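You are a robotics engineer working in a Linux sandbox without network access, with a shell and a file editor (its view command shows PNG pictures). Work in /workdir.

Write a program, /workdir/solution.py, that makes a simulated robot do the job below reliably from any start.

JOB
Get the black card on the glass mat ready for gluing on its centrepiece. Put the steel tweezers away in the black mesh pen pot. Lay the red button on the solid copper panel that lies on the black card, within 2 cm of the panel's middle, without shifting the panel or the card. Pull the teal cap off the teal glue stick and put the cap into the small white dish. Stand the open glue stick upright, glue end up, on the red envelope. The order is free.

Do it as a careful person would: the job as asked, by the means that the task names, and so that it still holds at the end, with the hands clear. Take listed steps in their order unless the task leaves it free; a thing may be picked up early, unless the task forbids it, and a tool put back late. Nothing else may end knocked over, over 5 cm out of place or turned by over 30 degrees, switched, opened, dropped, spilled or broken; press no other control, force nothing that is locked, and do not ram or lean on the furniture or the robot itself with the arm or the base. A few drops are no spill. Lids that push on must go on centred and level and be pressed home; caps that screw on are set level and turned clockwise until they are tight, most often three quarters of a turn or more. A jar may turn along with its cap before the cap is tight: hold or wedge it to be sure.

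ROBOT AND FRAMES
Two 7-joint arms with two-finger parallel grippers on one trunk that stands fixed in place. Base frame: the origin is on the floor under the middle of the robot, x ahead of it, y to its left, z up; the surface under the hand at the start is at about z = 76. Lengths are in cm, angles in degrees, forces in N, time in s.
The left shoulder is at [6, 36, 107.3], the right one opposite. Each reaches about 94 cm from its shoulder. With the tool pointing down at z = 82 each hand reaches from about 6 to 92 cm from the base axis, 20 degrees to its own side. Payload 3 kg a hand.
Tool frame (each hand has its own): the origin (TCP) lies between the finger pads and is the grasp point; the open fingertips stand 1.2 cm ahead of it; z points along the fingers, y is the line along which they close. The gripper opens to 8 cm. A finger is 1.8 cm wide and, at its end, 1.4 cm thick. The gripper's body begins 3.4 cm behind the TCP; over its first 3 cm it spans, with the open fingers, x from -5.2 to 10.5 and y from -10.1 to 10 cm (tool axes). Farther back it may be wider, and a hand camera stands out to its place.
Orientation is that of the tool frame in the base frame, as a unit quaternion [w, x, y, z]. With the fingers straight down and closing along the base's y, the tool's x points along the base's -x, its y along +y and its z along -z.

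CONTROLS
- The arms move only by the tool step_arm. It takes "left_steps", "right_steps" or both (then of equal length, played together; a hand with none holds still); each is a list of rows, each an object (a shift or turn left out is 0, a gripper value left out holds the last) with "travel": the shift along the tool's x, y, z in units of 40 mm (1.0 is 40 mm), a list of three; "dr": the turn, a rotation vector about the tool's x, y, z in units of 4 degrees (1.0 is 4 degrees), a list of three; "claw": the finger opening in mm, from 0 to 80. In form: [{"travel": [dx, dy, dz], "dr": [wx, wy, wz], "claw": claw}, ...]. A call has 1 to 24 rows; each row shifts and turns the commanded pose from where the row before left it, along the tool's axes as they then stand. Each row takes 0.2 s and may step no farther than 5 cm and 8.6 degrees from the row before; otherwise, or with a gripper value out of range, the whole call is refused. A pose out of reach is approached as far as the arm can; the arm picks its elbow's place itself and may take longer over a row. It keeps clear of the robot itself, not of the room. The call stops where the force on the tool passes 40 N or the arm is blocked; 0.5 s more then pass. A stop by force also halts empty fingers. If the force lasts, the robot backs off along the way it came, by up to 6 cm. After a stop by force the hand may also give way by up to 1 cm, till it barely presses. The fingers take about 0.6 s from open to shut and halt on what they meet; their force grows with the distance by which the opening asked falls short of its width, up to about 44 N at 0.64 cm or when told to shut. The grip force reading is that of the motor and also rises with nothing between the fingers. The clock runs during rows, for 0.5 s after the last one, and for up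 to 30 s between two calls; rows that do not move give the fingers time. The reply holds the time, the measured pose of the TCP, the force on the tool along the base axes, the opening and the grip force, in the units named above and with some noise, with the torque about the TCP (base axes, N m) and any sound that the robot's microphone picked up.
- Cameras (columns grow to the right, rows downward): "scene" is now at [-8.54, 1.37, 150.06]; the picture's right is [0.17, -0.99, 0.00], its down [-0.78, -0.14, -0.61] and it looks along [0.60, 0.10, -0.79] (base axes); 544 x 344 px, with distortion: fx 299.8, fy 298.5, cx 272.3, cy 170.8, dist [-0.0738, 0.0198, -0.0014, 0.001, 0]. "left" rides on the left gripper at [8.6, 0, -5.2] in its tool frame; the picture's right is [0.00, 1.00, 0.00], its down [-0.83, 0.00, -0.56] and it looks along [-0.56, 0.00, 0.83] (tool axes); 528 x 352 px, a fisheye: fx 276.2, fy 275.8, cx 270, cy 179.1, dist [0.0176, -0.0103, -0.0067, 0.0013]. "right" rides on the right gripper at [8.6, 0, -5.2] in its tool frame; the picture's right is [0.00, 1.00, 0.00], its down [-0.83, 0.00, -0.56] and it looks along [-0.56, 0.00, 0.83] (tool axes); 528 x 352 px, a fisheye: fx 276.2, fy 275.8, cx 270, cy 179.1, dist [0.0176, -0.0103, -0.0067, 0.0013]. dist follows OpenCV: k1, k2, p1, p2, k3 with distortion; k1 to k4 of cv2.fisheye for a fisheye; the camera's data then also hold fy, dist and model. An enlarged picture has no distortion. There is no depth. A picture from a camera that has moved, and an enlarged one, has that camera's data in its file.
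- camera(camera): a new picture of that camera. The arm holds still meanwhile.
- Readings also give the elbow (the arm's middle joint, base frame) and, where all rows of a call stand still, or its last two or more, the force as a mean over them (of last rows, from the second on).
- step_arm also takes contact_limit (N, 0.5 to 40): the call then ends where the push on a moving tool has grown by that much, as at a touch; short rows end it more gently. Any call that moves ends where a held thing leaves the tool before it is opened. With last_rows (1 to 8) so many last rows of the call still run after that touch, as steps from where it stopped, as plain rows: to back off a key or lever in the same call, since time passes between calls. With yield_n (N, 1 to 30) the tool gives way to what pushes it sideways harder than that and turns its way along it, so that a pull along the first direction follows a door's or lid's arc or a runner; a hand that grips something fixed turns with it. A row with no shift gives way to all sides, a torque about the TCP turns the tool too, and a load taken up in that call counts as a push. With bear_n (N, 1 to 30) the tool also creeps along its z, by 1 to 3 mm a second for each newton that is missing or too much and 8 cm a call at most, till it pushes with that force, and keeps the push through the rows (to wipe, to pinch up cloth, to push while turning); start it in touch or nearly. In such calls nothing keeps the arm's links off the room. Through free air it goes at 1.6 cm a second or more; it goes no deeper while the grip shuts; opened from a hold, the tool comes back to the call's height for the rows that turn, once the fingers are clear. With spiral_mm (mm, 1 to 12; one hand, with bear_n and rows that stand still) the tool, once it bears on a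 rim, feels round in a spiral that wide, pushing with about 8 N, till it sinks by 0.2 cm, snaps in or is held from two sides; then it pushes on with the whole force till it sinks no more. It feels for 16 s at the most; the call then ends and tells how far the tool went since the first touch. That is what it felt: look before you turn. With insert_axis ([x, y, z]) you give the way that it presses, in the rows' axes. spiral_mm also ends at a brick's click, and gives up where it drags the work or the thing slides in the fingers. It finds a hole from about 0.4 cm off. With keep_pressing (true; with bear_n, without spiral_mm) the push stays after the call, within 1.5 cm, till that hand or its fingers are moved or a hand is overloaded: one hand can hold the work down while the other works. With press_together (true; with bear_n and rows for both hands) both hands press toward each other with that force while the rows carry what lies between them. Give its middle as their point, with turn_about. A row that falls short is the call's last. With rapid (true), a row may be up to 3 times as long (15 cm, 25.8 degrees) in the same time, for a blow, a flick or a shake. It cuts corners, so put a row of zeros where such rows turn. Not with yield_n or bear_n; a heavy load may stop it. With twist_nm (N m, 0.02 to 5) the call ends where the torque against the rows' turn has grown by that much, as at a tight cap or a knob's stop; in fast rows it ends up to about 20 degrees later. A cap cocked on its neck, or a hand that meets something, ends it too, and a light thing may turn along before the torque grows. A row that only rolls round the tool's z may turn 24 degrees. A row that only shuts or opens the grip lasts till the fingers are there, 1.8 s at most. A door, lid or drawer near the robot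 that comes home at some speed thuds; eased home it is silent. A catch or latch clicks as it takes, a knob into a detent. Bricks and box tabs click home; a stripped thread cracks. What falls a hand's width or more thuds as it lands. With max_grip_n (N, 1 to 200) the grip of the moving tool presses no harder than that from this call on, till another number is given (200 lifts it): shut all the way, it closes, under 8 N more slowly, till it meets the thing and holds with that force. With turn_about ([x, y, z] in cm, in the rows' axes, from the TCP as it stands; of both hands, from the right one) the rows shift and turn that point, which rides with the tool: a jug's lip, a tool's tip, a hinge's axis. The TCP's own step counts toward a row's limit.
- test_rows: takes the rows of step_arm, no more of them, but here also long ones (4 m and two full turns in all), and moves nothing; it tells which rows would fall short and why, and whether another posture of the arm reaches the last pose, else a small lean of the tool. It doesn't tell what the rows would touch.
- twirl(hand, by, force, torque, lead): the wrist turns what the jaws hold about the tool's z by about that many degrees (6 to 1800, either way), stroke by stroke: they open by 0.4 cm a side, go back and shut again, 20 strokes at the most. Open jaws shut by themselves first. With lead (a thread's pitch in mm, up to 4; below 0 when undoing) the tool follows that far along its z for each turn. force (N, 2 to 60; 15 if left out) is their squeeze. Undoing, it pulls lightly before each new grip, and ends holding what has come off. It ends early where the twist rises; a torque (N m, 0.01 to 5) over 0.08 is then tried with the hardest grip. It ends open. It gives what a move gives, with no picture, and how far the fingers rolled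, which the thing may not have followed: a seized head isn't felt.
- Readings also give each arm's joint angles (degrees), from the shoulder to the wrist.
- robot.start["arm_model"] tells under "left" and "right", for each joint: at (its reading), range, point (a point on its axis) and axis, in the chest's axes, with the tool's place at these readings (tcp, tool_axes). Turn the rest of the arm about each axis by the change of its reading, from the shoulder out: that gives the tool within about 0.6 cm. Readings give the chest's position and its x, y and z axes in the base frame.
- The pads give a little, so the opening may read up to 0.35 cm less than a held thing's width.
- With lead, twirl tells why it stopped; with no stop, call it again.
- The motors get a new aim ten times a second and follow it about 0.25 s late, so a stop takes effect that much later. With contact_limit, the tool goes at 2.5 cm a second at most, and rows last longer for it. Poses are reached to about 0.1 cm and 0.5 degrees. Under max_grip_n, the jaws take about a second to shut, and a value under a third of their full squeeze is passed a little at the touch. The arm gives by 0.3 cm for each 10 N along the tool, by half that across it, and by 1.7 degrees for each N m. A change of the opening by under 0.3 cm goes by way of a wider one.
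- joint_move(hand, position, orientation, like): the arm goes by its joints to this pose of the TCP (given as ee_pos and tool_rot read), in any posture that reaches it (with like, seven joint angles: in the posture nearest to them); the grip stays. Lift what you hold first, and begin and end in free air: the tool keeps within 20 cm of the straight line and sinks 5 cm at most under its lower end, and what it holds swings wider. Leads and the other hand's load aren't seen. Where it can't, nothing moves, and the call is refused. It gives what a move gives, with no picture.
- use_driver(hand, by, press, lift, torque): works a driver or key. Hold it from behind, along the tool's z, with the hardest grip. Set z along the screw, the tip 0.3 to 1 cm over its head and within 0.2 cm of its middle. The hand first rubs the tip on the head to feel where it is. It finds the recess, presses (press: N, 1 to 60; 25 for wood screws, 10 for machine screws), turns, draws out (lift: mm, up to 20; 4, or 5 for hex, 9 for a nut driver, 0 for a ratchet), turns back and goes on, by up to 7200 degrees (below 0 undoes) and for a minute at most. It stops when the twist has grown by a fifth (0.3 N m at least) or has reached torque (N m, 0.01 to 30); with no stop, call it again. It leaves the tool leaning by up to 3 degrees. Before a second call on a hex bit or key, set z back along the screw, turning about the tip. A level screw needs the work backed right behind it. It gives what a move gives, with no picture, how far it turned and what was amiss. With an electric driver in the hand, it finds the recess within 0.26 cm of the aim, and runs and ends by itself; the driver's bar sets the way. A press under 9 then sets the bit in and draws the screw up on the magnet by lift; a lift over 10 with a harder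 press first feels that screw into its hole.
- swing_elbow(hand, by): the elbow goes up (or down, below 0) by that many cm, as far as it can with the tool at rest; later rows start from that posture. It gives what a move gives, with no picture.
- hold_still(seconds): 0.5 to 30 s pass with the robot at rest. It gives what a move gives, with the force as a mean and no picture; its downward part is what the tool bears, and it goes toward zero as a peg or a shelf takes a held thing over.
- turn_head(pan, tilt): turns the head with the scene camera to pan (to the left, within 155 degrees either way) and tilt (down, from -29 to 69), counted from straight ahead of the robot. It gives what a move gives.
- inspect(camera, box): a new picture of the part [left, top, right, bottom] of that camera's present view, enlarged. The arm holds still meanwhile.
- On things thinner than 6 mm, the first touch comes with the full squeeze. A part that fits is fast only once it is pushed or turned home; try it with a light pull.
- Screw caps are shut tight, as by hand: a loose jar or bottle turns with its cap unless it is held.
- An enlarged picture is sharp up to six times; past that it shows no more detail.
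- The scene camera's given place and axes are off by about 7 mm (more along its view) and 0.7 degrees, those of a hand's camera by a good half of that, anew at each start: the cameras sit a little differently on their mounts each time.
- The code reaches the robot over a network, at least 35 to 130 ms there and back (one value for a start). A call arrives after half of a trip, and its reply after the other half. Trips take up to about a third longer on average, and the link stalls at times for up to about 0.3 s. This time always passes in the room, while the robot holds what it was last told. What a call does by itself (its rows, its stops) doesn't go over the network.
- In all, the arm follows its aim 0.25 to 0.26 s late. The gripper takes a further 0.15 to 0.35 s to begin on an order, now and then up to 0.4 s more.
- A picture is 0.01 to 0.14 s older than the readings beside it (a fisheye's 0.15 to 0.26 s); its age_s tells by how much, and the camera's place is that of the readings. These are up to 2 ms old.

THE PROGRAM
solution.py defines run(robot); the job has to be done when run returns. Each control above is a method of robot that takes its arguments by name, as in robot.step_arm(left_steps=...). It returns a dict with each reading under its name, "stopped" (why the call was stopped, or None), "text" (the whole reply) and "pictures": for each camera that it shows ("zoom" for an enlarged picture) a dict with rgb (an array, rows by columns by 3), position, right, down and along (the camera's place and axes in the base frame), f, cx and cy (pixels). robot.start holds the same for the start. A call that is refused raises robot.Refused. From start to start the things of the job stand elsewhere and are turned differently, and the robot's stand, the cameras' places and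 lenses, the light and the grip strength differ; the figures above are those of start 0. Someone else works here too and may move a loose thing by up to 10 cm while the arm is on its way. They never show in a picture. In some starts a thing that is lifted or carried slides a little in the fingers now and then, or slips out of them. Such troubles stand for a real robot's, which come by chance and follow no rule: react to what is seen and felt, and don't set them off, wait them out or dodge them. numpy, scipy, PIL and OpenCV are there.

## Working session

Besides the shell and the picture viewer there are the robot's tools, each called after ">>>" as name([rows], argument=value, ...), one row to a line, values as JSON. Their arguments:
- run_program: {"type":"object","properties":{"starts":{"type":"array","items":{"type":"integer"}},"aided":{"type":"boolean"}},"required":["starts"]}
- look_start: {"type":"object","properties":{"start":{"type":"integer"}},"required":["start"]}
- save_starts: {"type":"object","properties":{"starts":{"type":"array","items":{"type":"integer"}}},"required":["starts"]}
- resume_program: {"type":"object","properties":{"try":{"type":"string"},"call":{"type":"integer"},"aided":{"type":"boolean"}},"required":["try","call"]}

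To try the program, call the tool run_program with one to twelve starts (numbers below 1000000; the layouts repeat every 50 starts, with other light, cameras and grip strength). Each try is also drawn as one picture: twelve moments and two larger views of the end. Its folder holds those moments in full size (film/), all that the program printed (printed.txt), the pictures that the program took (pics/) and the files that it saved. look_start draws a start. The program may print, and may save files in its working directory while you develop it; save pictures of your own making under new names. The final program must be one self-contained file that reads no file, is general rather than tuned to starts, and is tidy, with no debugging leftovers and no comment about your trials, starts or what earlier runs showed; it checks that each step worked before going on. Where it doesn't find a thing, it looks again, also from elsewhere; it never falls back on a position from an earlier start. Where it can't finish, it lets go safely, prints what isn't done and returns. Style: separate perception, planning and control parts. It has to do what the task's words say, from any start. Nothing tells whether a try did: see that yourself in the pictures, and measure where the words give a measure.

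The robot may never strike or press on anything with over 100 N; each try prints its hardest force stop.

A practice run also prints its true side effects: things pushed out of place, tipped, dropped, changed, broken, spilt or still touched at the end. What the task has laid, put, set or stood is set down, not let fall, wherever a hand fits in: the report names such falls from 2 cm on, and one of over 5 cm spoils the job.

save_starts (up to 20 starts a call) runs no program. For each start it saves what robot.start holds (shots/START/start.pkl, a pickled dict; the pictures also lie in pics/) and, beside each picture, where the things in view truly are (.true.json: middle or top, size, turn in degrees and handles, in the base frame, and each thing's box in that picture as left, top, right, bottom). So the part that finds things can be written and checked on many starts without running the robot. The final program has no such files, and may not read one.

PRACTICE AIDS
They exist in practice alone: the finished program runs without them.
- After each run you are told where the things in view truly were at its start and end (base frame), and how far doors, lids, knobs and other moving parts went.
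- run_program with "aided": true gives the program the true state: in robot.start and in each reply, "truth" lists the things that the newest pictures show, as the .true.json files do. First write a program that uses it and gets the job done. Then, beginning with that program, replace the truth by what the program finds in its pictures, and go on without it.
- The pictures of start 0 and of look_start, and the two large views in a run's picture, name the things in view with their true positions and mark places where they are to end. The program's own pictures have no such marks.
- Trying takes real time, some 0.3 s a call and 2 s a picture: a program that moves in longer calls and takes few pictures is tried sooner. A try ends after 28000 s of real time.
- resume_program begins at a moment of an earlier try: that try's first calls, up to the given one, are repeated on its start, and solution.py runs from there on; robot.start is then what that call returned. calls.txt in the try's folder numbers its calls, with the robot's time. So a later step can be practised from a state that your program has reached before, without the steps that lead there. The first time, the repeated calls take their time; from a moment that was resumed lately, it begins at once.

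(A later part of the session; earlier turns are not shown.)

```bash
cd /workdir && cat src/c_planning.py src/c2_grips.py
```

```text
# ======================================================================================
# Planning
# ======================================================================================

HAND_POINTS = np.vstack([box_points(low, high, 2.0) for low, high in HAND_BOXES])
HAND_BALLS = np.array([[0, y, -7.5, 4.2] for y in (-7.5, -3.7, 0, 3.7, 7.5)]
                      + [[0, 0, -1.5, 3.2], [9, 0, -6.8, 2.0], [-4, 0, -6.5, 2.6]])
HEADROOM, HEADROOM_FROM = 131.0, 52.0  # desk lamps hang over the far part of the desk
TRAVEL_HEIGHT = 99.0
OVER_ALL = DESK + PEN_LENGTH  # higher than anything that may have been moved into the way
POINTING_DOWN = frame((0, 0, 0), -Z, -X)


class ArmModel:
    """Kinematics and bulk of one arm. Postures come in stacks of shape (n, 7)."""

    EASY = np.array([15.0, 5.0, 10.0, 120.0, 0.0, 65.0, -45.0])
    STIFFNESS = np.array([0.5, 0.6, 1.0, 0.1, 0.25, 0.4, 0.08])
    LIMIT_MARGIN, LEAST_ELBOW_BEND = 5.0, 36.0

    def __init__(self, model, chest):
        self.zero = np.array(model['at'], float)
        limits = np.array(model['range'], float)
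        self.low, self.high = limits[:, 0] + self.LIMIT_MARGIN, limits[:, 1] - self.LIMIT_MARGIN
        self.low[3] = self.LEAST_ELBOW_BEND
        self.points = np.array(model['point'], float) + chest
        self.axes = unit(model['axis'])
        self.cross = np.array([np.cross(np.eye(3), axis) for axis in self.axes])
        tool_axes = np.array(model['tool_axes'], float)
        self.tool = frame(np.array(model['tcp']) + chest, tool_axes[2], tool_axes[0])
        self.shoulder = self.points[0]
        self.sign = np.sign(self.shoulder[1])
        self.ball_links, self.ball_points, self.ball_radii = self._bulk()
        self.parked = self.solve((shift((36, 54 * self.sign, TRAVEL_HEIGHT + 1)) @ POINTING_DOWN)[None])[0][0]

    def _bulk(self):
        """Balls that cover the arm from the upper arm to the wrist, and the link of each."""
        shoulder, elbow, wrist = self.points[1], self.points[3], self.points[5]
        forearm = self.axes[4] * np.sign(self.axes[4] @ (wrist - elbow))
        inward = self.axes[5] * -np.sign(self.axes[5][1]) * self.sign
        balls = [(2, shoulder + (elbow - shoulder) * share, 7.0) for share in (0.35, 0.65)]
        balls += [(3, elbow + self.axes[3] * offset, 7.0) for offset in (-5, 5)]
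        balls += [(4, wrist - forearm * back, 6.3) for back in (34, 28, 22)]
        balls += [(4, wrist - forearm * back + inward * offset, 5.2)
                  for back, offset in ((18, 4.5), (12, 7), (6, 8), (0, 8), (0, 4))]
        balls += [(5, wrist, 5.6)]
        balls += [(6, carry(self.tool, np.array([[0, 0, z]]))[0], 4.7) for z in (-14, -17.5, -21, -24.5)]
        return tuple(np.array(column) for column in zip(*balls))

    def links(self, postures):
        angles = np.radians(postures - self.zero)[..., None, None]
        rotations = np.eye(3) + np.sin(angles) * self.cross + (1 - np.cos(angles)) * (self.cross @ self.cross)
        links = np.zeros(postures.shape + (4, 4))
        links[..., :3, :3] = rotations
        links[..., :3, 3] = self.points - (rotations @ self.points[..., None])[..., 0]
        links[..., 3, 3] = 1
        for joint in range(1, 7):
            links[:, joint] = links[:, joint - 1] @ links[:, joint]
        return links

    def poses(self, postures):
        return self.links(postures)[:, 6] @ self.tool

    def balls(self, postures):
        links = self.links(postures)[:, self.ball_links]
        return (links[..., :3, :3] @ self.ball_points[..., None])[..., 0] + links[..., :3, 3]

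    def all_balls(self, posture):
        """Arm and hand in one posture, as rows of x, y, z, radius."""
        hand = carry(self.poses(posture[None])[0], HAND_BALLS[:, :3])
        return np.c_[np.vstack([self.balls(posture[None])[0], hand]), np.r_[self.ball_radii, HAND_BALLS[:, 3]]]

    def strain(self, postures):
        """How awkward postures are: far from the easy one, or near a joint's limit."""
        room = np.minimum(postures - self.low, self.high - postures)
        return (self.STIFFNESS * ((postures - self.EASY) / 90) ** 2 + np.maximum(0, 1 - room / 15) ** 2).sum(-1)

    def converge(self, postures, goals, rounds, relax=0.0):
        """Least joint motion toward the goal poses, as the arm's own control does it.

        With relax, the spare freedom is used to ease the posture. Returns the postures and
        which of them reach their goal.
        """
        for step in range(rounds + 1):
            links = self.links(postures)
            tools = links[:, 6] @ self.tool
            swing = Rotation.from_matrix(goals[:, :3, :3] @ np.swapaxes(tools[:, :3, :3], 1, 2)).as_rotvec()
            error = np.c_[(goals[:, :3, 3] - tools[:, :3, 3]) / 100, swing]
            if step == rounds:
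                return postures, np.abs(error * [4, 4, 4, 1, 1, 1]).max(1) < 0.004
            axes = (links[..., :3, :3] @ self.axes[..., None])[..., 0]
            points = (links[..., :3, :3] @ self.points[..., None])[..., 0] + links[..., :3, 3]
            jacobian_t = np.concatenate([np.cross(axes, tools[:, None, :3, 3] - points) / 100, axes], 2)
            jacobian = np.swapaxes(jacobian_t, 1, 2)
            ease = np.zeros_like(postures)
            if relax and step < rounds - 4:
                pushed = np.maximum(0, self.low + 15 - postures) - np.maximum(0, postures - self.high + 15)
                ease = np.radians(relax * (self.STIFFNESS * (self.EASY - postures) + 3 * pushed))
            wanted = error[..., None] - jacobian @ ease[..., None]
            change = np.degrees(ease + (jacobian_t @ np.linalg.solve(jacobian @ jacobian_t + 1e-4 * np.eye(6), wanted))[..., 0])
            change *= np.minimum(1, 25 / np.maximum(np.abs(change).max(1, keepdims=True), 1e-9))
            postures = np.clip(postures + change, self.low, self.high)

    def solve(self, goals):
        """The easiest posture for each goal pose, and its strain (infinite if out of reach)."""
        seeds = np.array([[20, 15, 10, 115, roll, 60, twist] for roll in (-90, 0, 90) for twist in (-150, -45, 60)], float)
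        postures, reached = self.converge(np.tile(seeds, (len(goals), 1)), np.repeat(goals, len(seeds), 0), 32, relax=0.3)
        strain = np.where(reached, self.strain(postures), np.inf).reshape(len(goals), -1)
        best = strain.argmin(1)
        rows = np.arange(len(goals))
        return postures.reshape(len(goals), -1, 7)[rows, best], strain[rows, best]

    def follow(self, postures, paths):
        """Postures along paths of poses (n, k, 4, 4), and which paths can be followed."""
        steps, followed = [], np.ones(len(postures), bool)
        for k in range(paths.shape[1]):
            postures, reached = self.converge(postures, paths[:, k], 3)
            followed &= reached
            steps.append(postures)
        return np.stack(steps, 1), followed


def path_through(poses, counts):
    """Straight ways through poses, each cut into so many pieces; the first pose is included."""
    legs = [between(a, b, np.arange(1, n + 1) / n) for a, b, n in zip(poses, poses[1:], counts)]
    return np.concatenate([poses[0][None]] + legs)


def piece_counts(poses, length=2.0, angle=8.0):
    return [int(max(1, *np.ceil(np.divide(apart(a, b), (length, angle))))) for a, b in zip(poses, poses[1:])]


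def distance_to_vessel(points, vessel, hollow):
    """Distance from points to the pot or the dish as a solid, or to its wall alone; below 0 within."""
    radius, height = (POT_RADIUS, POT_HEIGHT) if vessel.name == 'pot' else (DISH_RADIUS, DISH_HEIGHT)
    radii, heights = level_distance(points, vessel.at), points[..., 2] - vessel.at[2]
    out, above = radii - radius, heights - height
    solid = np.hypot(np.maximum(out, 0), np.maximum(above, 0)) + np.minimum(np.maximum(out, above), 0)
    if not hollow:
        return solid
    if vessel.name == 'pot':
        return np.maximum(solid, -out - 0.5)
    return np.maximum(solid, 0.8 * (heights - DISH_FLOOR) - 0.6 * (radii - DISH_FLOOR_RADIUS))


class Room:
    """What one arm has to keep clear of. Slack is the clearance left beyond the needed margin."""

    HAND_MARGIN, FINGER_MARGIN, ARM_MARGIN = 0.7, 0.3, 2.0

    def __init__(self, things, model, gap, load=None, other=None, other_hand=True, into=None):
        """load: the held thing in the tool frame; other: the other arm's balls; into: a vessel to be entered."""
        self.model, self.things, self.other, self.into = model, things, other, into
        self.other_hand = other_hand
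        fingers = np.vstack([box_points(low, high, 1.5) for low, high in finger_boxes(gap)])
        self.tips = np.c_[fingers, np.zeros(len(fingers))]
        if load is not None:
            balls = load.balls()
            self.tips = np.vstack([self.tips, np.c_[carry(load.pose, balls[:, :3]), balls[:, 3]]])

    def distance(self, points, enter=False):
        """Distance from points to the nearest standing thing."""
        nearest = np.full(points.shape[:-1], 50.0)
        for thing in self.things:
            if thing.name in ('pot', 'dish'):
                nearest = np.minimum(nearest, distance_to_vessel(points, thing, enter and thing.name == self.into))
                for foot, top in thing.pens:
                    nearest = np.minimum(nearest, distance_to_rod(points, foot, top) - PEN_RADIUS - 0.15)
            elif thing.name in ('stick', 'cap', 'tweezers', 'button'):
                balls = thing.balls()
                ends = carry(thing.pose, balls[[0, len(balls) // 2 if thing.name == 'button' else -1], :3])
                nearest = np.minimum(nearest, distance_to_rod(points, *ends) - balls[:, 3].max() - 0.2)
        return nearest

    def hand_slack(self, poses):
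        """Slack of the hand and its load to things, and of the hand's body to the desk."""
        body, tips = carry(poses, HAND_POINTS), carry(poses, self.tips[:, :3])
        to_things = np.minimum(self.distance(body).min(-1) - self.HAND_MARGIN,
                               (self.distance(tips, enter=True) - self.tips[:, 3]).min(-1) - self.FINGER_MARGIN)
        return to_things, body[..., 2].min(-1) - MAT - 0.3

    def lowest(self, poses):
        tips = (carry(poses, self.tips[:, :3])[..., 2] - self.tips[:, 3]).min(-1)
        return np.minimum(tips, carry(poses, HAND_POINTS)[..., 2].min(-1))

    def arm_slack(self, postures):
        """Slack of the arm to things, desk, lamps, the trunk and the other arm."""
        model = self.model
        arm, radii = model.balls(postures), model.ball_radii
        hand = carry(model.poses(postures), HAND_BALLS[:, :3])
        slack = np.minimum(self.distance(arm), arm[..., 2] - MAT) - radii - self.ARM_MARGIN
        to_lamps = np.hypot(np.maximum(0, HEADROOM - arm[..., 2]), np.maximum(0, HEADROOM_FROM - arm[..., 0]))
        slack = np.minimum(slack, to_lamps - radii).min(1)
        outer = model.ball_links >= 5
        far, far_radii = np.concatenate([arm[:, outer], hand], 1), np.r_[radii[outer], HAND_BALLS[:, 3]]
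        slack = np.minimum(slack, (far[..., 0] - far_radii).min(1) - model.shoulder[0])
        for base in (model.shoulder, model.shoulder * [1, -1, 1]):
            slack = np.minimum(slack, (distance_to_rod(far, base - 35 * Z, base + 4 * Z) - far_radii).min(1) - 11.0)
        if self.other is not None:
            mine, mine_radii = np.concatenate([arm, hand], 1), np.r_[radii, HAND_BALLS[:, 3]]
            gaps = np.linalg.norm(mine[:, :, None] - self.other[:, :3], axis=-1) - mine_radii[:, None] - self.other[:, 3]
            if not self.other_hand:
                gaps[:, len(radii):, len(radii):] = 50.0
            slack = np.minimum(slack, gaps.min((1, 2)) - 1.0)
        return slack

    def slack(self, postures):
        return np.minimum(np.minimum(*self.hand_slack(self.model.poses(postures))), self.arm_slack(postures))


@dataclass
class Reach:
    """Straight ways through tool poses; the last pose is where the work is done."""
    poses: list
    cost: float = 0.0
    tag: object = None
    postures: np.ndarray = None  # along the ways, once rated


def rate(reaches, room):
    """Those reaches that the arm can do clear of everything, cheapest first."""
    if not reaches:
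        return []
    model = room.model
    counts = piece_counts(reaches[0].poses, 2.5)
    paths = np.array([path_through(reach.poses, counts) for reach in reaches])
    to_things, to_desk = (np.array(part) for part in zip(*(np.min(room.hand_slack(path), 1) for path in paths)))
    costs = np.array([reach.cost for reach in reaches]) + 0.5 * np.maximum(0, 2.5 - to_things) ** 2
    index = np.flatnonzero((to_things >= 0) & (to_desk >= 0))
    index = index[np.argsort(costs[index], kind='stable')][:240]
    if not len(index):
        return []
    ends, strain = model.solve(paths[index, -1])
    postures, followed = model.follow(ends, paths[index, ::-1])
    postures = postures[:, ::-1]
    slack = room.arm_slack(postures.reshape(-1, 7)).reshape(len(index), -1).min(1)
    costs = costs[index] + np.maximum(strain, model.strain(postures[:, 0])) + 0.1 * np.maximum(0, 3 - slack) ** 2
    good = np.flatnonzero(followed & (slack >= 0) & np.isfinite(costs))
    return [replace(reaches[index[i]], cost=costs[i], postures=postures[i]) for i in good[np.argsort(costs[good])]]


def way_is_clear(room, postures, spare, floor):
    """Whether a way keeps its distance; near its ends, as much as they have is enough."""
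    poses = room.model.poses(postures)
    to_things, to_desk = room.hand_slack(poses)
    travelled = np.r_[0, np.cumsum(np.linalg.norm(np.diff(poses[:, :3, 3], axis=0), axis=1))]
    for slack, wanted, slope in ((to_things, spare, 0.05 * spare), (to_desk, 0.0, 0.1),
                                 (room.arm_slack(postures), 0.0, 0.1), (room.lowest(poses), floor, 0.3)):
        near_start = slack[0] - 0.25 + slope * travelled
        near_end = slack[-1] - 0.25 + slope * (travelled[-1] - travelled)
        if (slack < np.minimum(wanted, np.minimum(near_start, near_end))).any():
            return False
    return True


def plan_retreat(room, posture, start):
    """The pose to go to from start to get away from the desk: up, back along the fingers, or both."""
    goals = [lifted(backed(start, back), rise) for back, rise in ((0, 7), (4, 4), (9, 1), (0, 3), (4, 0.5))]
    paths = np.array([path_through([start, goal], [6]) for goal in goals])
    postures, followed = room.model.follow(np.tile(posture, (len(goals), 1)), paths)
    slack = np.array([room.slack(way[1:]).min() for way in postures])
    return goals[np.argmax(np.where(followed, np.minimum(slack, 1.5), -50) - 0.05 * np.arange(len(goals)))]


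def plan_glide(room, posture, goal):
    """Poses to go straight through to a goal, as low as the things on the desk allow, or None."""
    start = room.model.poses(posture[None])[0]
    for rise in (0, 3, 6, 9, 13):
        level = max(start[2, 3], goal[2, 3]) + rise
        vias = [shift(Z * (level - pose[2, 3])) @ pose for pose in (start, goal)]
        for poses in ([start, goal],) * (rise == 0) + ([start] + vias + [goal],):
            postures, followed = room.model.follow(posture[None], path_through(poses, piece_counts(poses))[None])
            if followed[0] and way_is_clear(room, postures[0], 1.5, MAT + 1.5):
                return poses[1:], postures[0, -1]
    return None


def plan_swing(room, start, goal):
    """Postures to go through by the joints from one posture to another, or None."""
    model = room.model

    def height(posture):
        return model.poses(posture[None])[0, 2, 3]

    def adjusted(posture, floor, level=None, pull=0.0):
        """With the hand at that level, but over the floor, and pulled in toward the shoulder."""
        pose = model.poses(posture[None])[0]
        rise = max(floor - room.lowest(pose), 0.0 if level is None else level - pose[2, 3])
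        rise = min(rise, max(0.0 if level is None else -99.0, TRAVEL_HEIGHT + 3 - pose[2, 3]))
        inward = unit((model.shoulder - pose[:3, 3]) * [1, 1, 0])
        for extra in (0, 4, 8):
            moved, reached = model.converge(posture[None], (shift(Z * rise + inward * (pull + extra)) @ pose)[None], 8)
            if reached[0]:
                return moved[0]
        return posture

    def routes(least):
        yield [start, goal]
        for pull, floor, count in itertools.product((0, 12, -10), (least + 2, DESK + 22), (1, 3)):
            up, over = adjusted(start, floor), adjusted(goal, floor)
            vias = [adjusted(up + (over - up) * share, floor, height(up) + (height(over) - height(up)) * share, pull)
                    for share in np.arange(1, count + 1) / (count + 1)]
            yield [start, up] + vias + [over, goal]

    for spare, floor in ((2.0, OVER_ALL), (2.0, DESK + 7), (0.7, DESK + 4)):
        for route in routes(floor):
            legs = [np.linspace(a, b, int(np.abs(b - a).max() / 3) + 2) for a, b in zip(route, route[1:])]
            if way_is_clear(room, np.concatenate(legs), spare, floor):
                return [b for a, b in zip(route, route[1:]) if np.abs(b - a).max() > 0.5]
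    return None


# ---- Where to put the hand: candidate reaches for each step of the job ----------------

CAP_GRIP_PITCH, CAP_GRIP_HEIGHT = 45.0, 8.5
BODY_GRIP_PITCH, BODY_GRIP_HEIGHT = 20.0, 4.5
HANDLE_GRIP = 5.0  # from the tweezers' middle
PULL = 3.4
HOVER = {'button': 12.0, 'tweezers': 12.0, 'stick': 8.0, 'cap': 11.0}
OPENING = {'button': 4.2, 'tweezers': 3.4, 'stick': 5.0, 'cap': 4.6}
RELEASE = {'button': 1.8, 'tweezers': 1.0, 'stick': 1.8, 'cap': 1.0}  # by how much the fingers open to let go
WIDTH = {'button': (1.6, 2.4), 'tweezers': (0.45, 1.5), 'stick': (2.0, 2.8), 'cap': (2.0, 3.6)}


def lookouts(sign, wider):
    """Tool poses from which the hand on that side sees the desk; the wider ones look from elsewhere."""
    middle = 7 + 15 * sign
    places = [(71, middle, 0), (53, middle, 0), (36, middle, 0), (46, middle, 180)]
    if wider:
        places = [(41, middle + 6 * sign, -90 * sign), (64, middle + 6 * sign, -90 * sign), (58, middle, 180),
                  (64, middle + 6 * sign, 90 * sign), (41, middle + 6 * sign, 90 * sign)]
    return [shift((x, y, TRAVEL_HEIGHT - 2 * wider)) @ turn(Z, yaw) @ POINTING_DOWN for x, y, yaw in places]


def side_grip(pitch, height):
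    """A grip on the stick in its own frame, from -x, with the camera toward the glue end."""
    return frame(height * Z, np.cos(np.radians(pitch)) * X - np.sin(np.radians(pitch)) * Z, Z)


def flat_grip(spot, yaw, lean, roll=0.0):
    """Fingertips on a surface at spot. With lean > 0 the hand leans over toward its camera."""
    pose = turn(Z, yaw) @ POINTING_DOWN @ turn(Y, -lean) @ turn(X, roll)
    toe = np.array([np.clip(lean / 45, -0.55, 0.55), 0, FINGERTIP])
    lowest_corner = np.array([0.9 * np.sign(lean), 0, FINGERTIP])
    pose[:3, 3] = spot - pose[:3, :3] @ toe
    pose[2, 3] = spot[2] - pose[2, :3] @ lowest_corner
    return pose


def from_above(grip, cost):
    return Reach([backed(grip, 14.0), backed(grip, 3.5), grip], cost)


def grips_on(thing):
    """Ways to pick a thing up, as reaches through a far look, a near look and the grip."""
    yaws = range(0, 360, 15)
    if thing.name == 'button':
        return [from_above(flat_grip(thing.at, yaw, lean), abs(lean) / 10) for yaw in yaws
                for lean in (0, 10, 18, 25, 30, -15, -30, -42)]
    if thing.name == 'tweezers':
        along = np.degrees(np.arctan2(thing.pose[1, 0], thing.pose[0, 0]))
        return [from_above(flat_grip(thing.at + thing.pose[:3, 0] * offset - Z * TWEEZERS_HEIGHT / 2, along + about, lean, roll),
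                           abs(lean) / 20 + abs(offset) / 3 + abs(roll) / 3 + about / 90)
                for about in (0, 180) for lean in (0, 8, 14, 20, 26, 31, -10, -20, -30)
                for offset in (0, -1.2) for roll in (0, -5, 5)]
    if thing.name == 'cap' and thing.upright:
        return [from_above(shift(thing.at + 0.7 * Z) @ turn(Z, yaw) @ POINTING_DOWN @ turn(Y, lean), lean / 30)
                for yaw in yaws for lean in (0, 25)]
    if thing.name == 'cap':
        axis = thing.pose[:3, 2]
        return [from_above(frame(thing.at + 0.65 * Z, -Z, axis * way) @ turn(Y, lean), abs(lean) / 30)
                for way in (1, -1) for lean in (0, 25, -15)]
    if not thing.upright:
        over = frame(thing.at + 0.4 * Z, thing.pose[:3, 2], -Z)
        return [from_above(over @ turn(Z, roll) @ side_grip(pitch, BODY_GRIP_HEIGHT), abs(roll) / 10 + abs(pitch - BODY_GRIP_PITCH) / 5)
                for roll in (0, -12, 12) for pitch in (BODY_GRIP_PITCH, BODY_GRIP_PITCH + 4, BODY_GRIP_PITCH - 4)]
    grip = side_grip(CAP_GRIP_PITCH, CAP_GRIP_HEIGHT) if thing.capped else side_grip(BODY_GRIP_PITCH + 4, BODY_GRIP_HEIGHT)
    grips = [shift(thing.at) @ turn(Z, yaw) @ grip for yaw in yaws]
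    return [Reach([lifted(backed(pose, 7), 4), backed(pose, 4.2), pose]) for pose in grips]


def rest_height(load, rest):
    """How far over a surface the thing's origin lies when it rests in that turn."""
    if load.name == 'cap':
        return CAP_LENGTH / 2 if abs(rest[2, 2]) > 0.8 else CAP_RADIUS
    return TWEEZERS_HEIGHT / 2 if load.name == 'tweezers' else 0.0


def resting_turn(load):
    """How a held thing is to rest, up to a turn about the vertical."""
    if load.name != 'cap':
        return np.eye(4)
    approach = inverse(load.pose)[:3, 2]
    if abs(approach[2]) > 0.5:
        return turn(X, 0 if approach[2] < 0 else 180)
    return inverse(frame((0, 0, 0), approach * [-1, -1, 0], Z))


def set_downs(load, spots):
    """Ways to set the held thing on one of the spots, given as (point on the surface, cost)."""
    rest = resting_turn(load)
    reaches = []
    for (spot, cost), yaw in itertools.product(spots, range(0, 360, 15)):
        tool = shift(spot + Z * rest_height(load, rest)) @ turn(Z, yaw) @ rest @ inverse(load.pose)
        look = lifted(tool, HOVER[load.name])
        if load.name == 'stick':
            look = shift(-7 * unit(tool[:3, 2] * [1, 1, 0])) @ look
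        reaches.append(Reach([look, lifted(tool, 2.0), tool], cost))
    return reaches


def spots_on(place):
    """Where to set a thing down on the panel, the dish or the envelope, as (point, cost)."""
    if place.name != 'envelope':
        return [(place.at + Z * DISH_FLOOR * (place.name == 'dish'), 0.0)]
    return [(carry(place.pose, np.array([[u, v, 0]]))[0], np.hypot(u, v) / 4)
            for u, v in itertools.product((0, -2.5, 2.5, -4.5, 4.5), (0, -2.2, 2.2))]


def free_spots(things):
    """Bare places on the near part of the desk, as (point, cost)."""
    spots = np.array([[x, y, DESK] for x in (28, 33, 38) for y in range(-24, 40, 4)])
    free = np.full(len(spots), 12.0)
    for thing in things.values():
        radius = {'panel': 14, 'envelope': 8, 'dish': 8, 'pot': 8}.get(thing.name, 4)
        free = np.minimum(free, level_distance(spots, thing.at) - radius)
    return [(spots[i], (12 - free[i]) / 6 + abs(spots[i, 1] - 5) / 30) for i in np.argsort(-free)[:12]]


def ways_into_pot(load, pot):
    """Ways to lower the tweezers point first onto the pot's floor, well clear of pens and wall."""
    spots = np.array([pot.at + radius * heading(angle) for radius in (0.6, 1.3, 1.9, 2.4) for angle in range(0, 360, 15)])
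    lines = spots[:, None] + Z * np.arange(0.5, 13.5, 0.5)[:, None]
    free = POT_FOOT_RADIUS - 0.1 - level_distance(spots, pot.at)
    for foot, top in pot.pens:
        free = np.minimum(free, distance_to_rod(lines, foot, top).min(1) - PEN_RADIUS)
    chosen = []
    for i in np.argsort(-free):
        if len(chosen) < 4 and all(level_distance(spots[i], spots[j]) > 1.5 for j in chosen):
            chosen.append(i)
    reaches = []
    for i, yaw in itertools.product(chosen, range(0, 360, 15)):
        hanging = frame(spots[i] + Z * (POT_FLOOR + TWEEZERS_LENGTH / 2), heading(yaw), Z)
        tool = hanging @ inverse(load.pose)
        reaches.append(Reach([lifted(tool, 14.0), lifted(tool, 1.6), tool], 5 * (free.max() - free[i])))
    return reaches


def ways_to_place(load, place):
    return ways_into_pot(load, place) if place.name == 'pot' else set_downs(load, spots_on(place))


def hands_clearance(a, b):
    """Distance between two hands' bodies at these poses."""
    points = carry(inverse(a) @ b, HAND_POINTS)
    return min(np.linalg.norm(np.maximum(0, np.maximum(low - points, points - high)), axis=1).min() for low, high in HAND_BOXES)


def last_grip(name):
    """The grip, in the thing's frame, in which the stick or the tweezers go to their place."""
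    return side_grip(BODY_GRIP_PITCH, BODY_GRIP_HEIGHT) if name == 'stick' else frame(HANDLE_GRIP * X, -X, Z)


def second_grips(load):
    """For the other hand: (grip in the held thing's frame, cost), clear of the hand that holds it."""
    holder = inverse(load.pose)
    if load.name == 'stick':
        facing = np.degrees(np.arctan2(holder[1, 2], holder[0, 2])) + 180
        return [(turn(Z, facing) @ last_grip('stick'), 0.0)]
    grips = [(last_grip('tweezers') @ turn(Z, roll) @ turn(Y, pitch), abs(pitch) / 10 + roll / 600)
             for roll in (0, 180) for pitch in (0, -15, 15)]
    clear = [(grip, cost) for grip, cost in grips if min(hands_clearance(holder, backed(grip, back)) for back in (0, 2, 4, 6)) > 1.0]
    return sorted(clear, key=lambda option: option[1])[:2]


def meetings(load, toward, things):
    """Ways for two hands to meet on a held thing: (holder's reach, other hand's reach).

    toward is the side (+1 left, -1 right) from which the other hand comes. The holder's
    reach is the way by which it will leave, backward.
    """
    holder = inverse(load.pose)
    goal = things['envelope' if load.name == 'stick' else 'pot'].at
    grips, pairs = second_grips(load), []
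    for x, y, rise, yaw in itertools.product((36, 44, 52), (-10, 0, 10, 20), (3, 9, 15), (0, -25, 25, -50, 50)):
        spot = np.array([x, y, MAT + rise])
        if level_distance(spot, things['panel'].at) < 13:
            continue
        cost = rise / 12 + abs(yaw) / 100 + level_distance(spot, goal) / 60
        if load.name == 'stick':
            facing = np.degrees(np.arctan2(holder[1, 2], holder[0, 2]))
            places = [shift(spot) @ turn(Z, 90 * toward + yaw - facing)]
        else:
            places = [shift(spot + 6 * Z) @ turn(Z, 90 * toward + yaw) @ turn(Y, -slope) for slope in (30, 50)]
        for place, (grip, grip_cost) in itertools.product(places, grips):
            first, second = place @ holder, place @ grip
            leave = lifted(first, PULL) if load.name == 'stick' else backed(first, 3.0)
            pairs.append((Reach([backed(leave, 6), leave, first], cost, len(pairs)),
                          Reach([backed(second, 7), backed(second, 3.5), second], cost + grip_cost, len(pairs))))
    return pairs
```

```bash
cd /workdir && cat src/d_control.py src/e_job.py
```

```text
# ======================================================================================
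# Control
# ======================================================================================

def read_pose(readings, side):
    w, x, y, z = readings[side + '_tool_rot']
    pose = shift(readings[side + '_ee_pos'])
    pose[:3, :3] = Rotation.from_quat([x, y, z, w]).as_matrix()
    return pose


class Arm:
    """One arm with its gripper. Both arms share one dict of the latest readings."""

    MAX_ROWS, ROW_LENGTH, ROW_ANGLE = 24, 4.0, 4.0

    def __init__(self, robot, side, readings):
        self.robot, self.side, self.readings = robot, side, readings
        self.model = ArmModel(robot.start['arm_model'][side], np.array(readings['chest position']))
        self.aim = self.pose  # the commanded pose, from which rows count
        self.load = None      # the held thing, with its pose in the tool frame
        self.width = 0.0      # the opening when it was gripped
        self.heard = ''       # the sounds during this arm's moves

    @property
    def pose(self):
        return read_pose(self.readings, self.side)

    @property
    def posture(self):
        return np.array(self.readings[self.side + '_joint angles'], float)

    @property
    def gap(self):
        return self.readings[self.side + '_finger_gap']

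    @property
    def gripping(self):
        return self.gap > 0.4 * self.width

    def _note(self, reply):
        self.readings.update(reply)
        self.heard += str(reply.get('heard', ''))
        if reply['stopped'] or apart(self.pose, self.aim)[0] > 0.8:
            self.aim = self.pose
        self.check_load()
        return reply['stopped']

    def _step(self, rows, **options):
        return self._note(self.robot.step_arm(**{self.side + '_steps': rows}, **options))

    def check_load(self):
        if self.load is not None and not self.gripping:
            name, self.load = self.load.name, None
            raise LostSight(f'the {name} slipped out of the {self.side} hand')

    def _run(self, goals, step, **options):
        """Goes straight through the goals; returns why it stopped early, or None."""
        poses = [self.aim] + list(goals)
        path = path_through(poses, piece_counts(poses, step, min(7.0, 3.0 * step)))
        for first in range(0, len(path) - 1, self.MAX_ROWS):
            part = path[first:first + self.MAX_ROWS + 1]
            moves = inverse(part[:-1]) @ part[1:]
            turns = Rotation.from_matrix(moves[:, :3, :3]).as_rotvec(degrees=True)
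            rows = [{'travel': (move[:3, 3] / self.ROW_LENGTH).tolist(), 'dr': (swing / self.ROW_ANGLE).tolist()}
                    for move, swing in zip(moves, turns)]
            self.aim = part[-1]
            stopped = self._step(rows, **options)
            if stopped:
                return stopped
        return None

    def move(self, *goals, step=2.5):
        """Through free air."""
        stopped = self._run(goals, step)
        distance, angle = apart(self.pose, goals[-1])
        if stopped or distance > 1.0 or angle > 5.0:
            raise Setback(f'the {self.side} hand did not get there ({stopped})')

    def creep(self, goal, limit=4.0, step=0.5):
        """Slowly; returns whether a touch ended the move."""
        return bool(self._run([goal], step, contact_limit=limit))

    def feel_down(self, depth):
        """Sinks by up to depth; returns whether it met something."""
        return self.creep(shift(-depth * Z) @ self.aim, limit=2.0, step=0.1)

    def swing(self, posture):
        """By the joints, in pieces short enough to keep to the planned way. Returns whether the robot agreed."""
        start = self.posture
        pieces = int(np.ceil((np.abs(posture - start) / [60, 45, 60, 45, 75, 60, 170]).max()))
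        for target in np.linspace(start, posture, max(pieces, 1) + 1)[1:]:
            pose = self.model.poses(target[None])[0]
            x, y, z, w = Rotation.from_matrix(pose[:3, :3]).as_quat().tolist()
            try:
                reply = self.robot.joint_move(hand=self.side, position=pose[:3, 3].tolist(),
                                              orientation=[w, x, y, z], like=target.tolist())
            except self.robot.Refused:
                return False
            self.aim = pose
            if self._note(reply):
                raise Setback(f'the {self.side} arm was stopped ({reply["stopped"]})')
        return True

    def open(self, gap):
        self.load = None
        if abs(self.gap - gap) > 0.25:
            self._step([{'claw': 10.0 * gap}])

    def grip(self, thing, least, most):
        """Shuts on a thing whose width should lie in this range; returns whether it does."""
        self._step([{'claw': 0.0}])
        if not least < self.gap < most:
            return False
        self.width = self.gap
        self.load = replace(thing, pose=inverse(self.pose) @ thing.pose)
        self.load.pose[1, 3] -= carry(self.load.pose, thing.balls()[:, :3])[:, 1].mean()  # the fingers centre it
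        return True

    def held(self):
        """The held thing, in the base frame."""
        return replace(self.load, pose=self.pose @ self.load.pose)


# ======================================================================================
# The job
# ======================================================================================

GOALS = {'button': 'the button on the middle of the copper panel',
         'tweezers': 'the tweezers in the pen pot',
         'stick': 'the open glue stick upright on the envelope',
         'cap': 'the cap in the dish'}
PLACES = {'button': 'panel', 'tweezers': 'pot', 'stick': 'envelope', 'cap': 'dish'}
MOST_PICKS = 5  # tries to pick one thing up
PATIENCE = 4    # setbacks in a row before a load is put aside


def say(text):
    print(text)


def has_moved(before, now):
    turned = 0.0
    if before.name == 'tweezers' or not before.upright or not now.upright:
        turned = apart(before.pose, now.pose)[1]
    pens = max((np.abs(np.subtract(a, b)).max() for a, b in zip(before.pens, now.pens)), default=0.0)
    return level_distance(before.at, now.at) > 1.0 or turned > 8.0 or pens > 1.5 or len(before.pens) != len(now.pens)


def is_done(name, things):
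    thing, place = things.get(name), things.get(PLACES[name])
    if thing is None or place is None:
        return False
    if name == 'stick':
        offset = np.abs(carry(inverse(place.pose), thing.at[None])[0, :2])
        return thing.upright and not thing.capped and (offset < np.array(ENVELOPE_SIZE) / 2 - STICK_RADIUS).all()
    return level_distance(thing.at, place.at) < {'button': 1.5, 'tweezers': POT_RADIUS, 'cap': DISH_RADIUS - CAP_RADIUS}[name]


class Job:
    def __init__(self, robot):
        self.robot = robot
        readings = dict(robot.start)
        self.left, self.right = self.arms = [Arm(robot, side, readings) for side in ('left', 'right')]
        self.eyes = Eyes(robot, self.arms)
        self.things = {}
        self.setbacks = 0  # in a row
        self.chance = np.random.default_rng(0)

    # ---- Getting an arm somewhere ----------------------------------------------------

    def other(self, arm):
        return self.left if arm is self.right else self.right

    def room(self, arm, gap=None, skip=None, into=None, mate=None, close_by=False):
        """mate: a posture of the other arm, if not its present one; close_by: the hands work together."""
        things = [thing for name, thing in self.things.items() if name != skip]
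        other = self.other(arm)
        balls = other.model.all_balls(other.posture if mate is None else mate)
        return Room(things, arm.model, gap or arm.gap, arm.load, balls, not close_by, into)

    def room_alone(self, arm, **options):
        return self.room(arm, mate=self.other(arm).model.parked, **options)

    def travel(self, arm, posture):
        """To a posture by the joints, or else straight to its pose. Returns whether there was a way."""
        route = plan_swing(self.room(arm), arm.posture, posture)
        if route is not None and all(arm.swing(via) for via in route):
            return True
        glide = plan_glide(self.room(arm), arm.posture, arm.model.poses(posture[None])[0])
        if glide is None or np.abs(glide[1] - posture).max() > 45:
            return False
        arm.move(*glide[0])
        return True

    def swing(self, arm, posture):
        """Travels to a posture; the other arm makes way if need be."""
        mate = self.other(arm)
        if not (self.travel(arm, posture) or self.travel(mate, mate.model.parked) and self.travel(arm, posture)):
            raise Setback(f'no clear way for the {arm.side} arm')

    def park(self, arm):
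        """To its own side, where it is in no way and hides nothing."""
        if np.abs(arm.model.parked - arm.posture).max() > 8:
            self.swing(arm, arm.model.parked)

    def can_follow(self, room, posture, poses, tolerance=0.0):
        postures, followed = room.model.follow(posture[None], path_through(poses, piece_counts(poses))[None])
        return followed[0] and room.slack(postures[0]).min() >= -tolerance

    def go_to(self, arm, poses, postures, room):
        """To the first of the poses, in a posture from which the rest can be followed."""
        mate = self.other(arm)
        if mate.load is None or self.room(arm).arm_slack(postures).min() < min(1.0, room.arm_slack(postures).min()):
            self.park(mate)
        if arm.load is not None or np.abs(postures[0] - arm.posture).max() < 25:
            glide = plan_glide(self.room(arm), arm.posture, poses[0])
            if (glide and arm.model.strain(glide[1]) < arm.model.strain(postures[0]) + 1.0
                    and self.can_follow(room, glide[1], poses)):
                arm.move(*glide[0])
                return
        self.swing(arm, postures[0])
        if apart(arm.aim, poses[0])[0] > 0.3:
            arm.move(poses[0])

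    def vary(self):
        """A cost by chance, so that what has failed is tried in another way."""
        return self.chance.uniform(0, 0.4 * self.setbacks)

    def choose(self, arms, reaches, **room_options):
        """The best arm and reach, with the room that was assumed. arms gives each arm's extra cost."""
        options = []
        for arm, extra in arms.items():
            room = self.room_alone(arm, **room_options)
            rated = rate(reaches, room)[:40]
            if rated:
                in_the_way = self.room(arm).arm_slack(np.array([reach.postures[0] for reach in rated])) < 0
                for reach, crossed in zip(rated, in_the_way):
                    travel = np.abs(reach.postures[0] - arm.posture).max() / 300 + 0.5 * crossed
                    options.append((reach.cost + travel + extra + self.vary(), arm, reach, room))
        if not options:
            raise Setback('no way to reach it clear of other things')
        return min(options, key=lambda option: option[0])[1:]

    def retreat(self, arm, start):
        arm.move(start, plan_retreat(self.room(arm), arm.posture, start), step=1.5)

    def back_off(self, arm, opening):
        """Lets go and takes the hand away without touching what it held."""
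        arm.open(opening)
        self.retreat(arm, backed(arm.aim, 5.0))

    # ---- Looking ---------------------------------------------------------------------

    def tour(self, arms, wider):
        """Pictures of the desk from the lookouts."""
        for arm in self.arms:
            if arm.aim[2, 3] > TRAVEL_HEIGHT + 10:
                arm.move(lifted(arm.aim, TRAVEL_HEIGHT - arm.aim[2, 3]))  # out from between the lamps
        views = []
        for arm in arms:
            self.park(self.other(arm))
            if arm.load is None:
                arm.open(8.0)
            for posture, strain in zip(*arm.model.solve(np.array(lookouts(arm.model.sign, wider)))):
                if np.isfinite(strain) and self.room(arm).slack(posture[None])[0] > 0:
                    self.swing(arm, posture)
                    views.append(self.eyes.take(arm))
        return views

    def survey(self):
        """Finds everything anew; for what is missing it looks from elsewhere too."""
        arms = [arm for arm in self.arms if arm.load is None] or self.arms
        held = {arm.load.name for arm in self.arms if arm.load}
        views = []
        for effort in ('usual', 'wider', 'guess'):
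            if effort != 'guess':
                views += self.tour(arms, effort == 'wider')
            found = self.eyes.survey(views, self.things, held, effort == 'guess') if self.eyes.calibrate(views) else {}
            missing = (set(GOALS) | set(PLACES.values())) - set(found) - held
            stick = found.get('stick') or next((arm.load for arm in self.arms if arm.load and arm.load.name == 'stick'), None)
            if stick is None or stick.capped:
                missing.discard('cap')
            self.things.update(found)
            if not missing:
                break
        for name in missing:
            say(f'the {name} is nowhere to be seen')
            self.things.pop(name, None)

    def look_again(self, arm, name):
        """Updates the named thing and what stands near it; returns whether it was seen."""
        seen = self.eyes.close_look(arm, name, self.things)
        self.things.update(seen)
        return name in seen

    def home_in(self, name, arms, make_reaches, prepare=None, **room_options):
        """Goes along a reach up to its last but one pose, looking at the named thing on the way.

        The reach follows small corrections; where the thing has been moved, it is planned anew.
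        Returns the arm and the last pose.
        """
        for attempt in range(5):
            if name not in self.things:
                raise LostSight(f'the {name} has not been found')
            arm, reach, room = self.choose(arms, make_reaches(self.things[name]), **room_options)
            poses, planned, load = reach.poses, self.things[name], arm.load
            if prepare:
                prepare(arm)
            self.go_to(arm, poses, reach.postures, room)
            for stage in range(len(poses) - 1):
                seen = self.look_again(arm, name)
                if not seen and stage == 0:
                    raise LostSight(f'the {name} is not in sight')
                doubtful = not seen and attempt < 2  # the fingers may hide it from near by, if it is there each time from afar
                now = self.things[name]
                change = now.pose @ inverse(planned.pose) if name == 'tweezers' or not now.upright else shift(now.at - planned.at)
                slide = load.pose @ inverse(arm.load.pose) if load else np.eye(4)
                ahead = [arm.aim] + [change @ pose @ slide for pose in poses[stage + 1:]]
                clear = self.can_follow(self.room(arm, **room_options), arm.posture, ahead, 0.3)
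                if doubtful or has_moved(planned, now) or not clear:
                    say(f'things have changed on the way to the {name}; planning anew')
                    if stage:
                        arm.move(came_from)
                    break
                if len(ahead) == 2:
                    return arm, ahead[-1]
                came_from = arm.aim
                if arm.creep(ahead[1], limit=5.0):
                    arm.move(came_from)
                    raise Setback(f'touched something on the way to the {name}')
        raise Setback(f'could not get lined up with the {name}')

    # ---- Picking up and setting down -------------------------------------------------

    def trouble_ahead(self, arm, thing):
        """The cost of putting the stick or the tweezers in their place, if this arm picks them up."""
        name, place = thing.name, self.things[PLACES[thing.name]]
        if name not in ('stick', 'tweezers'):
            return 0.0
        last = self.other(arm) if name == 'tweezers' or thing.capped and thing.upright else arm
        room = self.room_alone(last, gap=WIDTH[name][1], skip=name, into=place.name)
        rated = rate(ways_to_place(Thing(name, inverse(last_grip(name))), place), room)
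        return rated[0].cost if rated else 10.0

    def pick(self, name):
        arms = {arm: self.trouble_ahead(arm, self.things[name]) for arm in self.arms}
        arm, grip = self.home_in(name, arms, grips_on, lambda arm: arm.open(OPENING[name]), gap=OPENING[name], skip=name)
        thing = self.things[name]
        if name in ('button', 'tweezers'):
            in_place = not arm.creep(lifted(grip, 0.8)) and arm.feel_down(1.6) and arm.pose[2, 3] < grip[2, 3] + 0.7
            thing = replace(thing, pose=lifted(thing.pose, arm.pose[2, 3] - grip[2, 3]))
        else:
            in_place = not arm.creep(grip)
        if not (in_place and arm.grip(thing, *WIDTH[name])):
            self.back_off(arm, OPENING[name])
            raise Setback(f'missed the {name}')
        del self.things[name]
        self.retreat(arm, lifted(arm.aim, 0.6))
        say(f'holding the {name}')

    def set_down(self, arm, pose, above=1.9, below=1.5):
        """Lowers the load until it rests, near the expected pose, and lets go."""
        name = arm.load.name
        touched = arm.creep(lifted(pose, 0.9), limit=2.5, step=0.25) or arm.feel_down(0.9 + below)
        if not touched or arm.pose[2, 3] - pose[2, 3] > above:
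            arm.move(lifted(arm.aim, 14.0 if name == 'tweezers' else 3.0), step=1.5)
            raise Setback(f'the {name} did not come to rest at the right height')
        if name == 'button':
            arm.move(lifted(arm.aim, 0.2))  # so that the opening fingers do not drag the panel
        self.things[name] = arm.held()
        self.back_off(arm, arm.width + RELEASE[name])
        if not self.look_again(arm, name):
            raise LostSight(f'the {name} is not where it was set down')
        say(f'set the {name} down')

    def put_in_place(self, arm):
        name = PLACES[arm.load.name]
        _, pose = self.home_in(name, {arm: 0.0}, lambda place: ways_to_place(arm.load, place),
                               gap=arm.width + RELEASE[arm.load.name], into=name)
        self.set_down(arm, pose)

    def put_aside(self, arm):
        """Sets the load down on a bare part of the desk."""
        _, reach, room = self.choose({arm: 0.0}, set_downs(arm.load, free_spots(self.things)))
        self.go_to(arm, reach.poses, reach.postures, room)
        arm.creep(reach.poses[1])
        self.set_down(arm, reach.poses[2])

    # ---- Work for two hands ----------------------------------------------------------

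    def meet(self, holder):
        """Brings the other hand to grip what the holder has. Returns that hand."""
        taker, name = self.other(holder), holder.load.name
        pairs = meetings(holder.load, taker.model.sign, self.things)
        holder_room = self.room_alone(holder)
        firsts = {reach.tag: reach for reach in rate([pair[0] for pair in pairs], holder_room)}
        seconds = rate([pair[1] for pair in pairs if pair[1].tag in firsts], self.room_alone(taker, gap=OPENING[name]))
        for second in sorted(seconds, key=lambda reach: reach.cost + firsts[reach.tag].cost + self.vary()):
            first = firsts[second.tag]
            if self.room(taker, mate=first.postures[-1], close_by=True).arm_slack(second.postures).min() >= 0:
                break
        else:
            raise Setback('no room for the hands to meet')
        self.go_to(holder, first.poses[::-1], first.postures[::-1], holder_room)
        taker.open(OPENING[name])
        far = backed(second.poses[0], 6)
        if not self.travel(taker, taker.model.converge(second.postures[:1], far[None], 6)[0][0]):
            raise Setback(f'no clear way for the {taker.side} arm')
        in_thing = inverse(first.poses[-1] @ holder.load.pose) @ second.poses[-1]
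        taker.move(second.poses[0])
        holder.load = self.eyes.look_at_load(holder, taker)
        grip = holder.pose @ holder.load.pose @ in_thing
        if taker.creep(backed(grip, 4.0)) or taker.creep(grip) or not taker.grip(holder.held(), *WIDTH[name]):
            taker.open(OPENING[name])
            taker.move(backed(taker.aim, 12.0), step=1.5)
            raise Setback(f'the {taker.side} hand did not get hold of the {name}')
        return taker

    def hand_over_tweezers(self, holder):
        self.meet(holder)
        holder.open(3.0)
        holder.move(backed(holder.aim, 9.0), step=1.5)

    def pull_cap(self, holder):
        """The other hand takes the stick's body, and the holder draws the cap off."""
        taker = self.meet(holder)
        stick, whole = taker.held(), holder.load
        cap = Thing('cap', inverse(holder.pose) @ stick.pose @ shift((STICK_SHOULDER + CAP_LENGTH / 2) * Z))
        holder.load, holder.heard, axis = None, '', stick.pose[:3, 2]
        try:
            holder.move(shift(1.0 * axis) @ holder.aim, step=0.2)
            holder.move(shift((PULL - 1.0) * axis) @ holder.aim, step=0.6)
        except Setback:
            if 'pop' not in holder.heard:
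                holder.open(OPENING['stick'])
                holder.move(backed(holder.aim, 9.0), step=1.5)
                raise
        holder.move(backed(holder.aim, 6.0), step=1.5)
        parted = 'pop' in holder.heard or holder.gripping and taker.gripping
        holder.load, taker.load.capped = cap if parted else whole, not parted
        holder.check_load()
        taker.check_load()
        say('pulled the cap off')

    # ---- The whole -------------------------------------------------------------------

    def carry_on(self, arm):
        """The next step for what this hand holds."""
        load = arm.load
        if self.setbacks >= PATIENCE:
            self.put_aside(arm)
        elif load.name == 'tweezers' and load.pose[2, 0] > -0.8:
            self.hand_over_tweezers(arm)
        elif load.capped and inverse(load.pose)[2, 3] > STICK_SHOULDER:
            self.pull_cap(arm)
        else:
            self.put_in_place(arm)

    def let_go(self, arm):
        """The last resort: lowers the load where it is until it rests, and opens the hand."""
        arm.creep(lifted(arm.aim, DESK - arm.aim[2, 3]), limit=2.5)
        self.back_off(arm, arm.width + RELEASE[arm.load.name])

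    def finish(self):
        """Empties the hands, takes them out of the way and tells how the job stands."""
        for step in (self.put_aside, self.let_go, self.park):
            for arm in self.arms:
                if arm.load or step == self.park:
                    try:
                        step(arm)
                    except Setback as setback:
                        say(f'setback: {setback}')
        for name, goal in GOALS.items():
            say(f'{"done" if is_done(name, self.things) else "NOT done"}: {goal}')

    def work(self):
        picks = dict.fromkeys(GOALS, 0)
        stale, checked = True, False
        while self.setbacks < 2 * PATIENCE:
            holding = [arm for arm in self.arms if arm.load]
            todo = [name for name in GOALS if name in self.things and PLACES[name] in self.things
                    and not is_done(name, self.things) and picks[name] < MOST_PICKS]
            try:
                for arm in holding:
                    arm.check_load()
                if stale:
                    stale, checked = False, True
                    self.survey()
                    continue
                elif holding:
                    checked = False
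                    self.carry_on(max(holding, key=lambda arm: arm.load.name == 'stick'))
                elif todo:
                    self.setbacks = picks[todo[0]]
                    picks[todo[0]] += 1
                    checked = False
                    self.pick(todo[0])
                elif not checked:
                    stale = True
                else:
                    break
                self.setbacks = 0
            except Setback as setback:
                say(f'setback: {setback}')
                self.setbacks += 1
                stale = isinstance(setback, LostSight)


def run(robot):
    job = Job(robot)
    job.work()
    job.finish()
```

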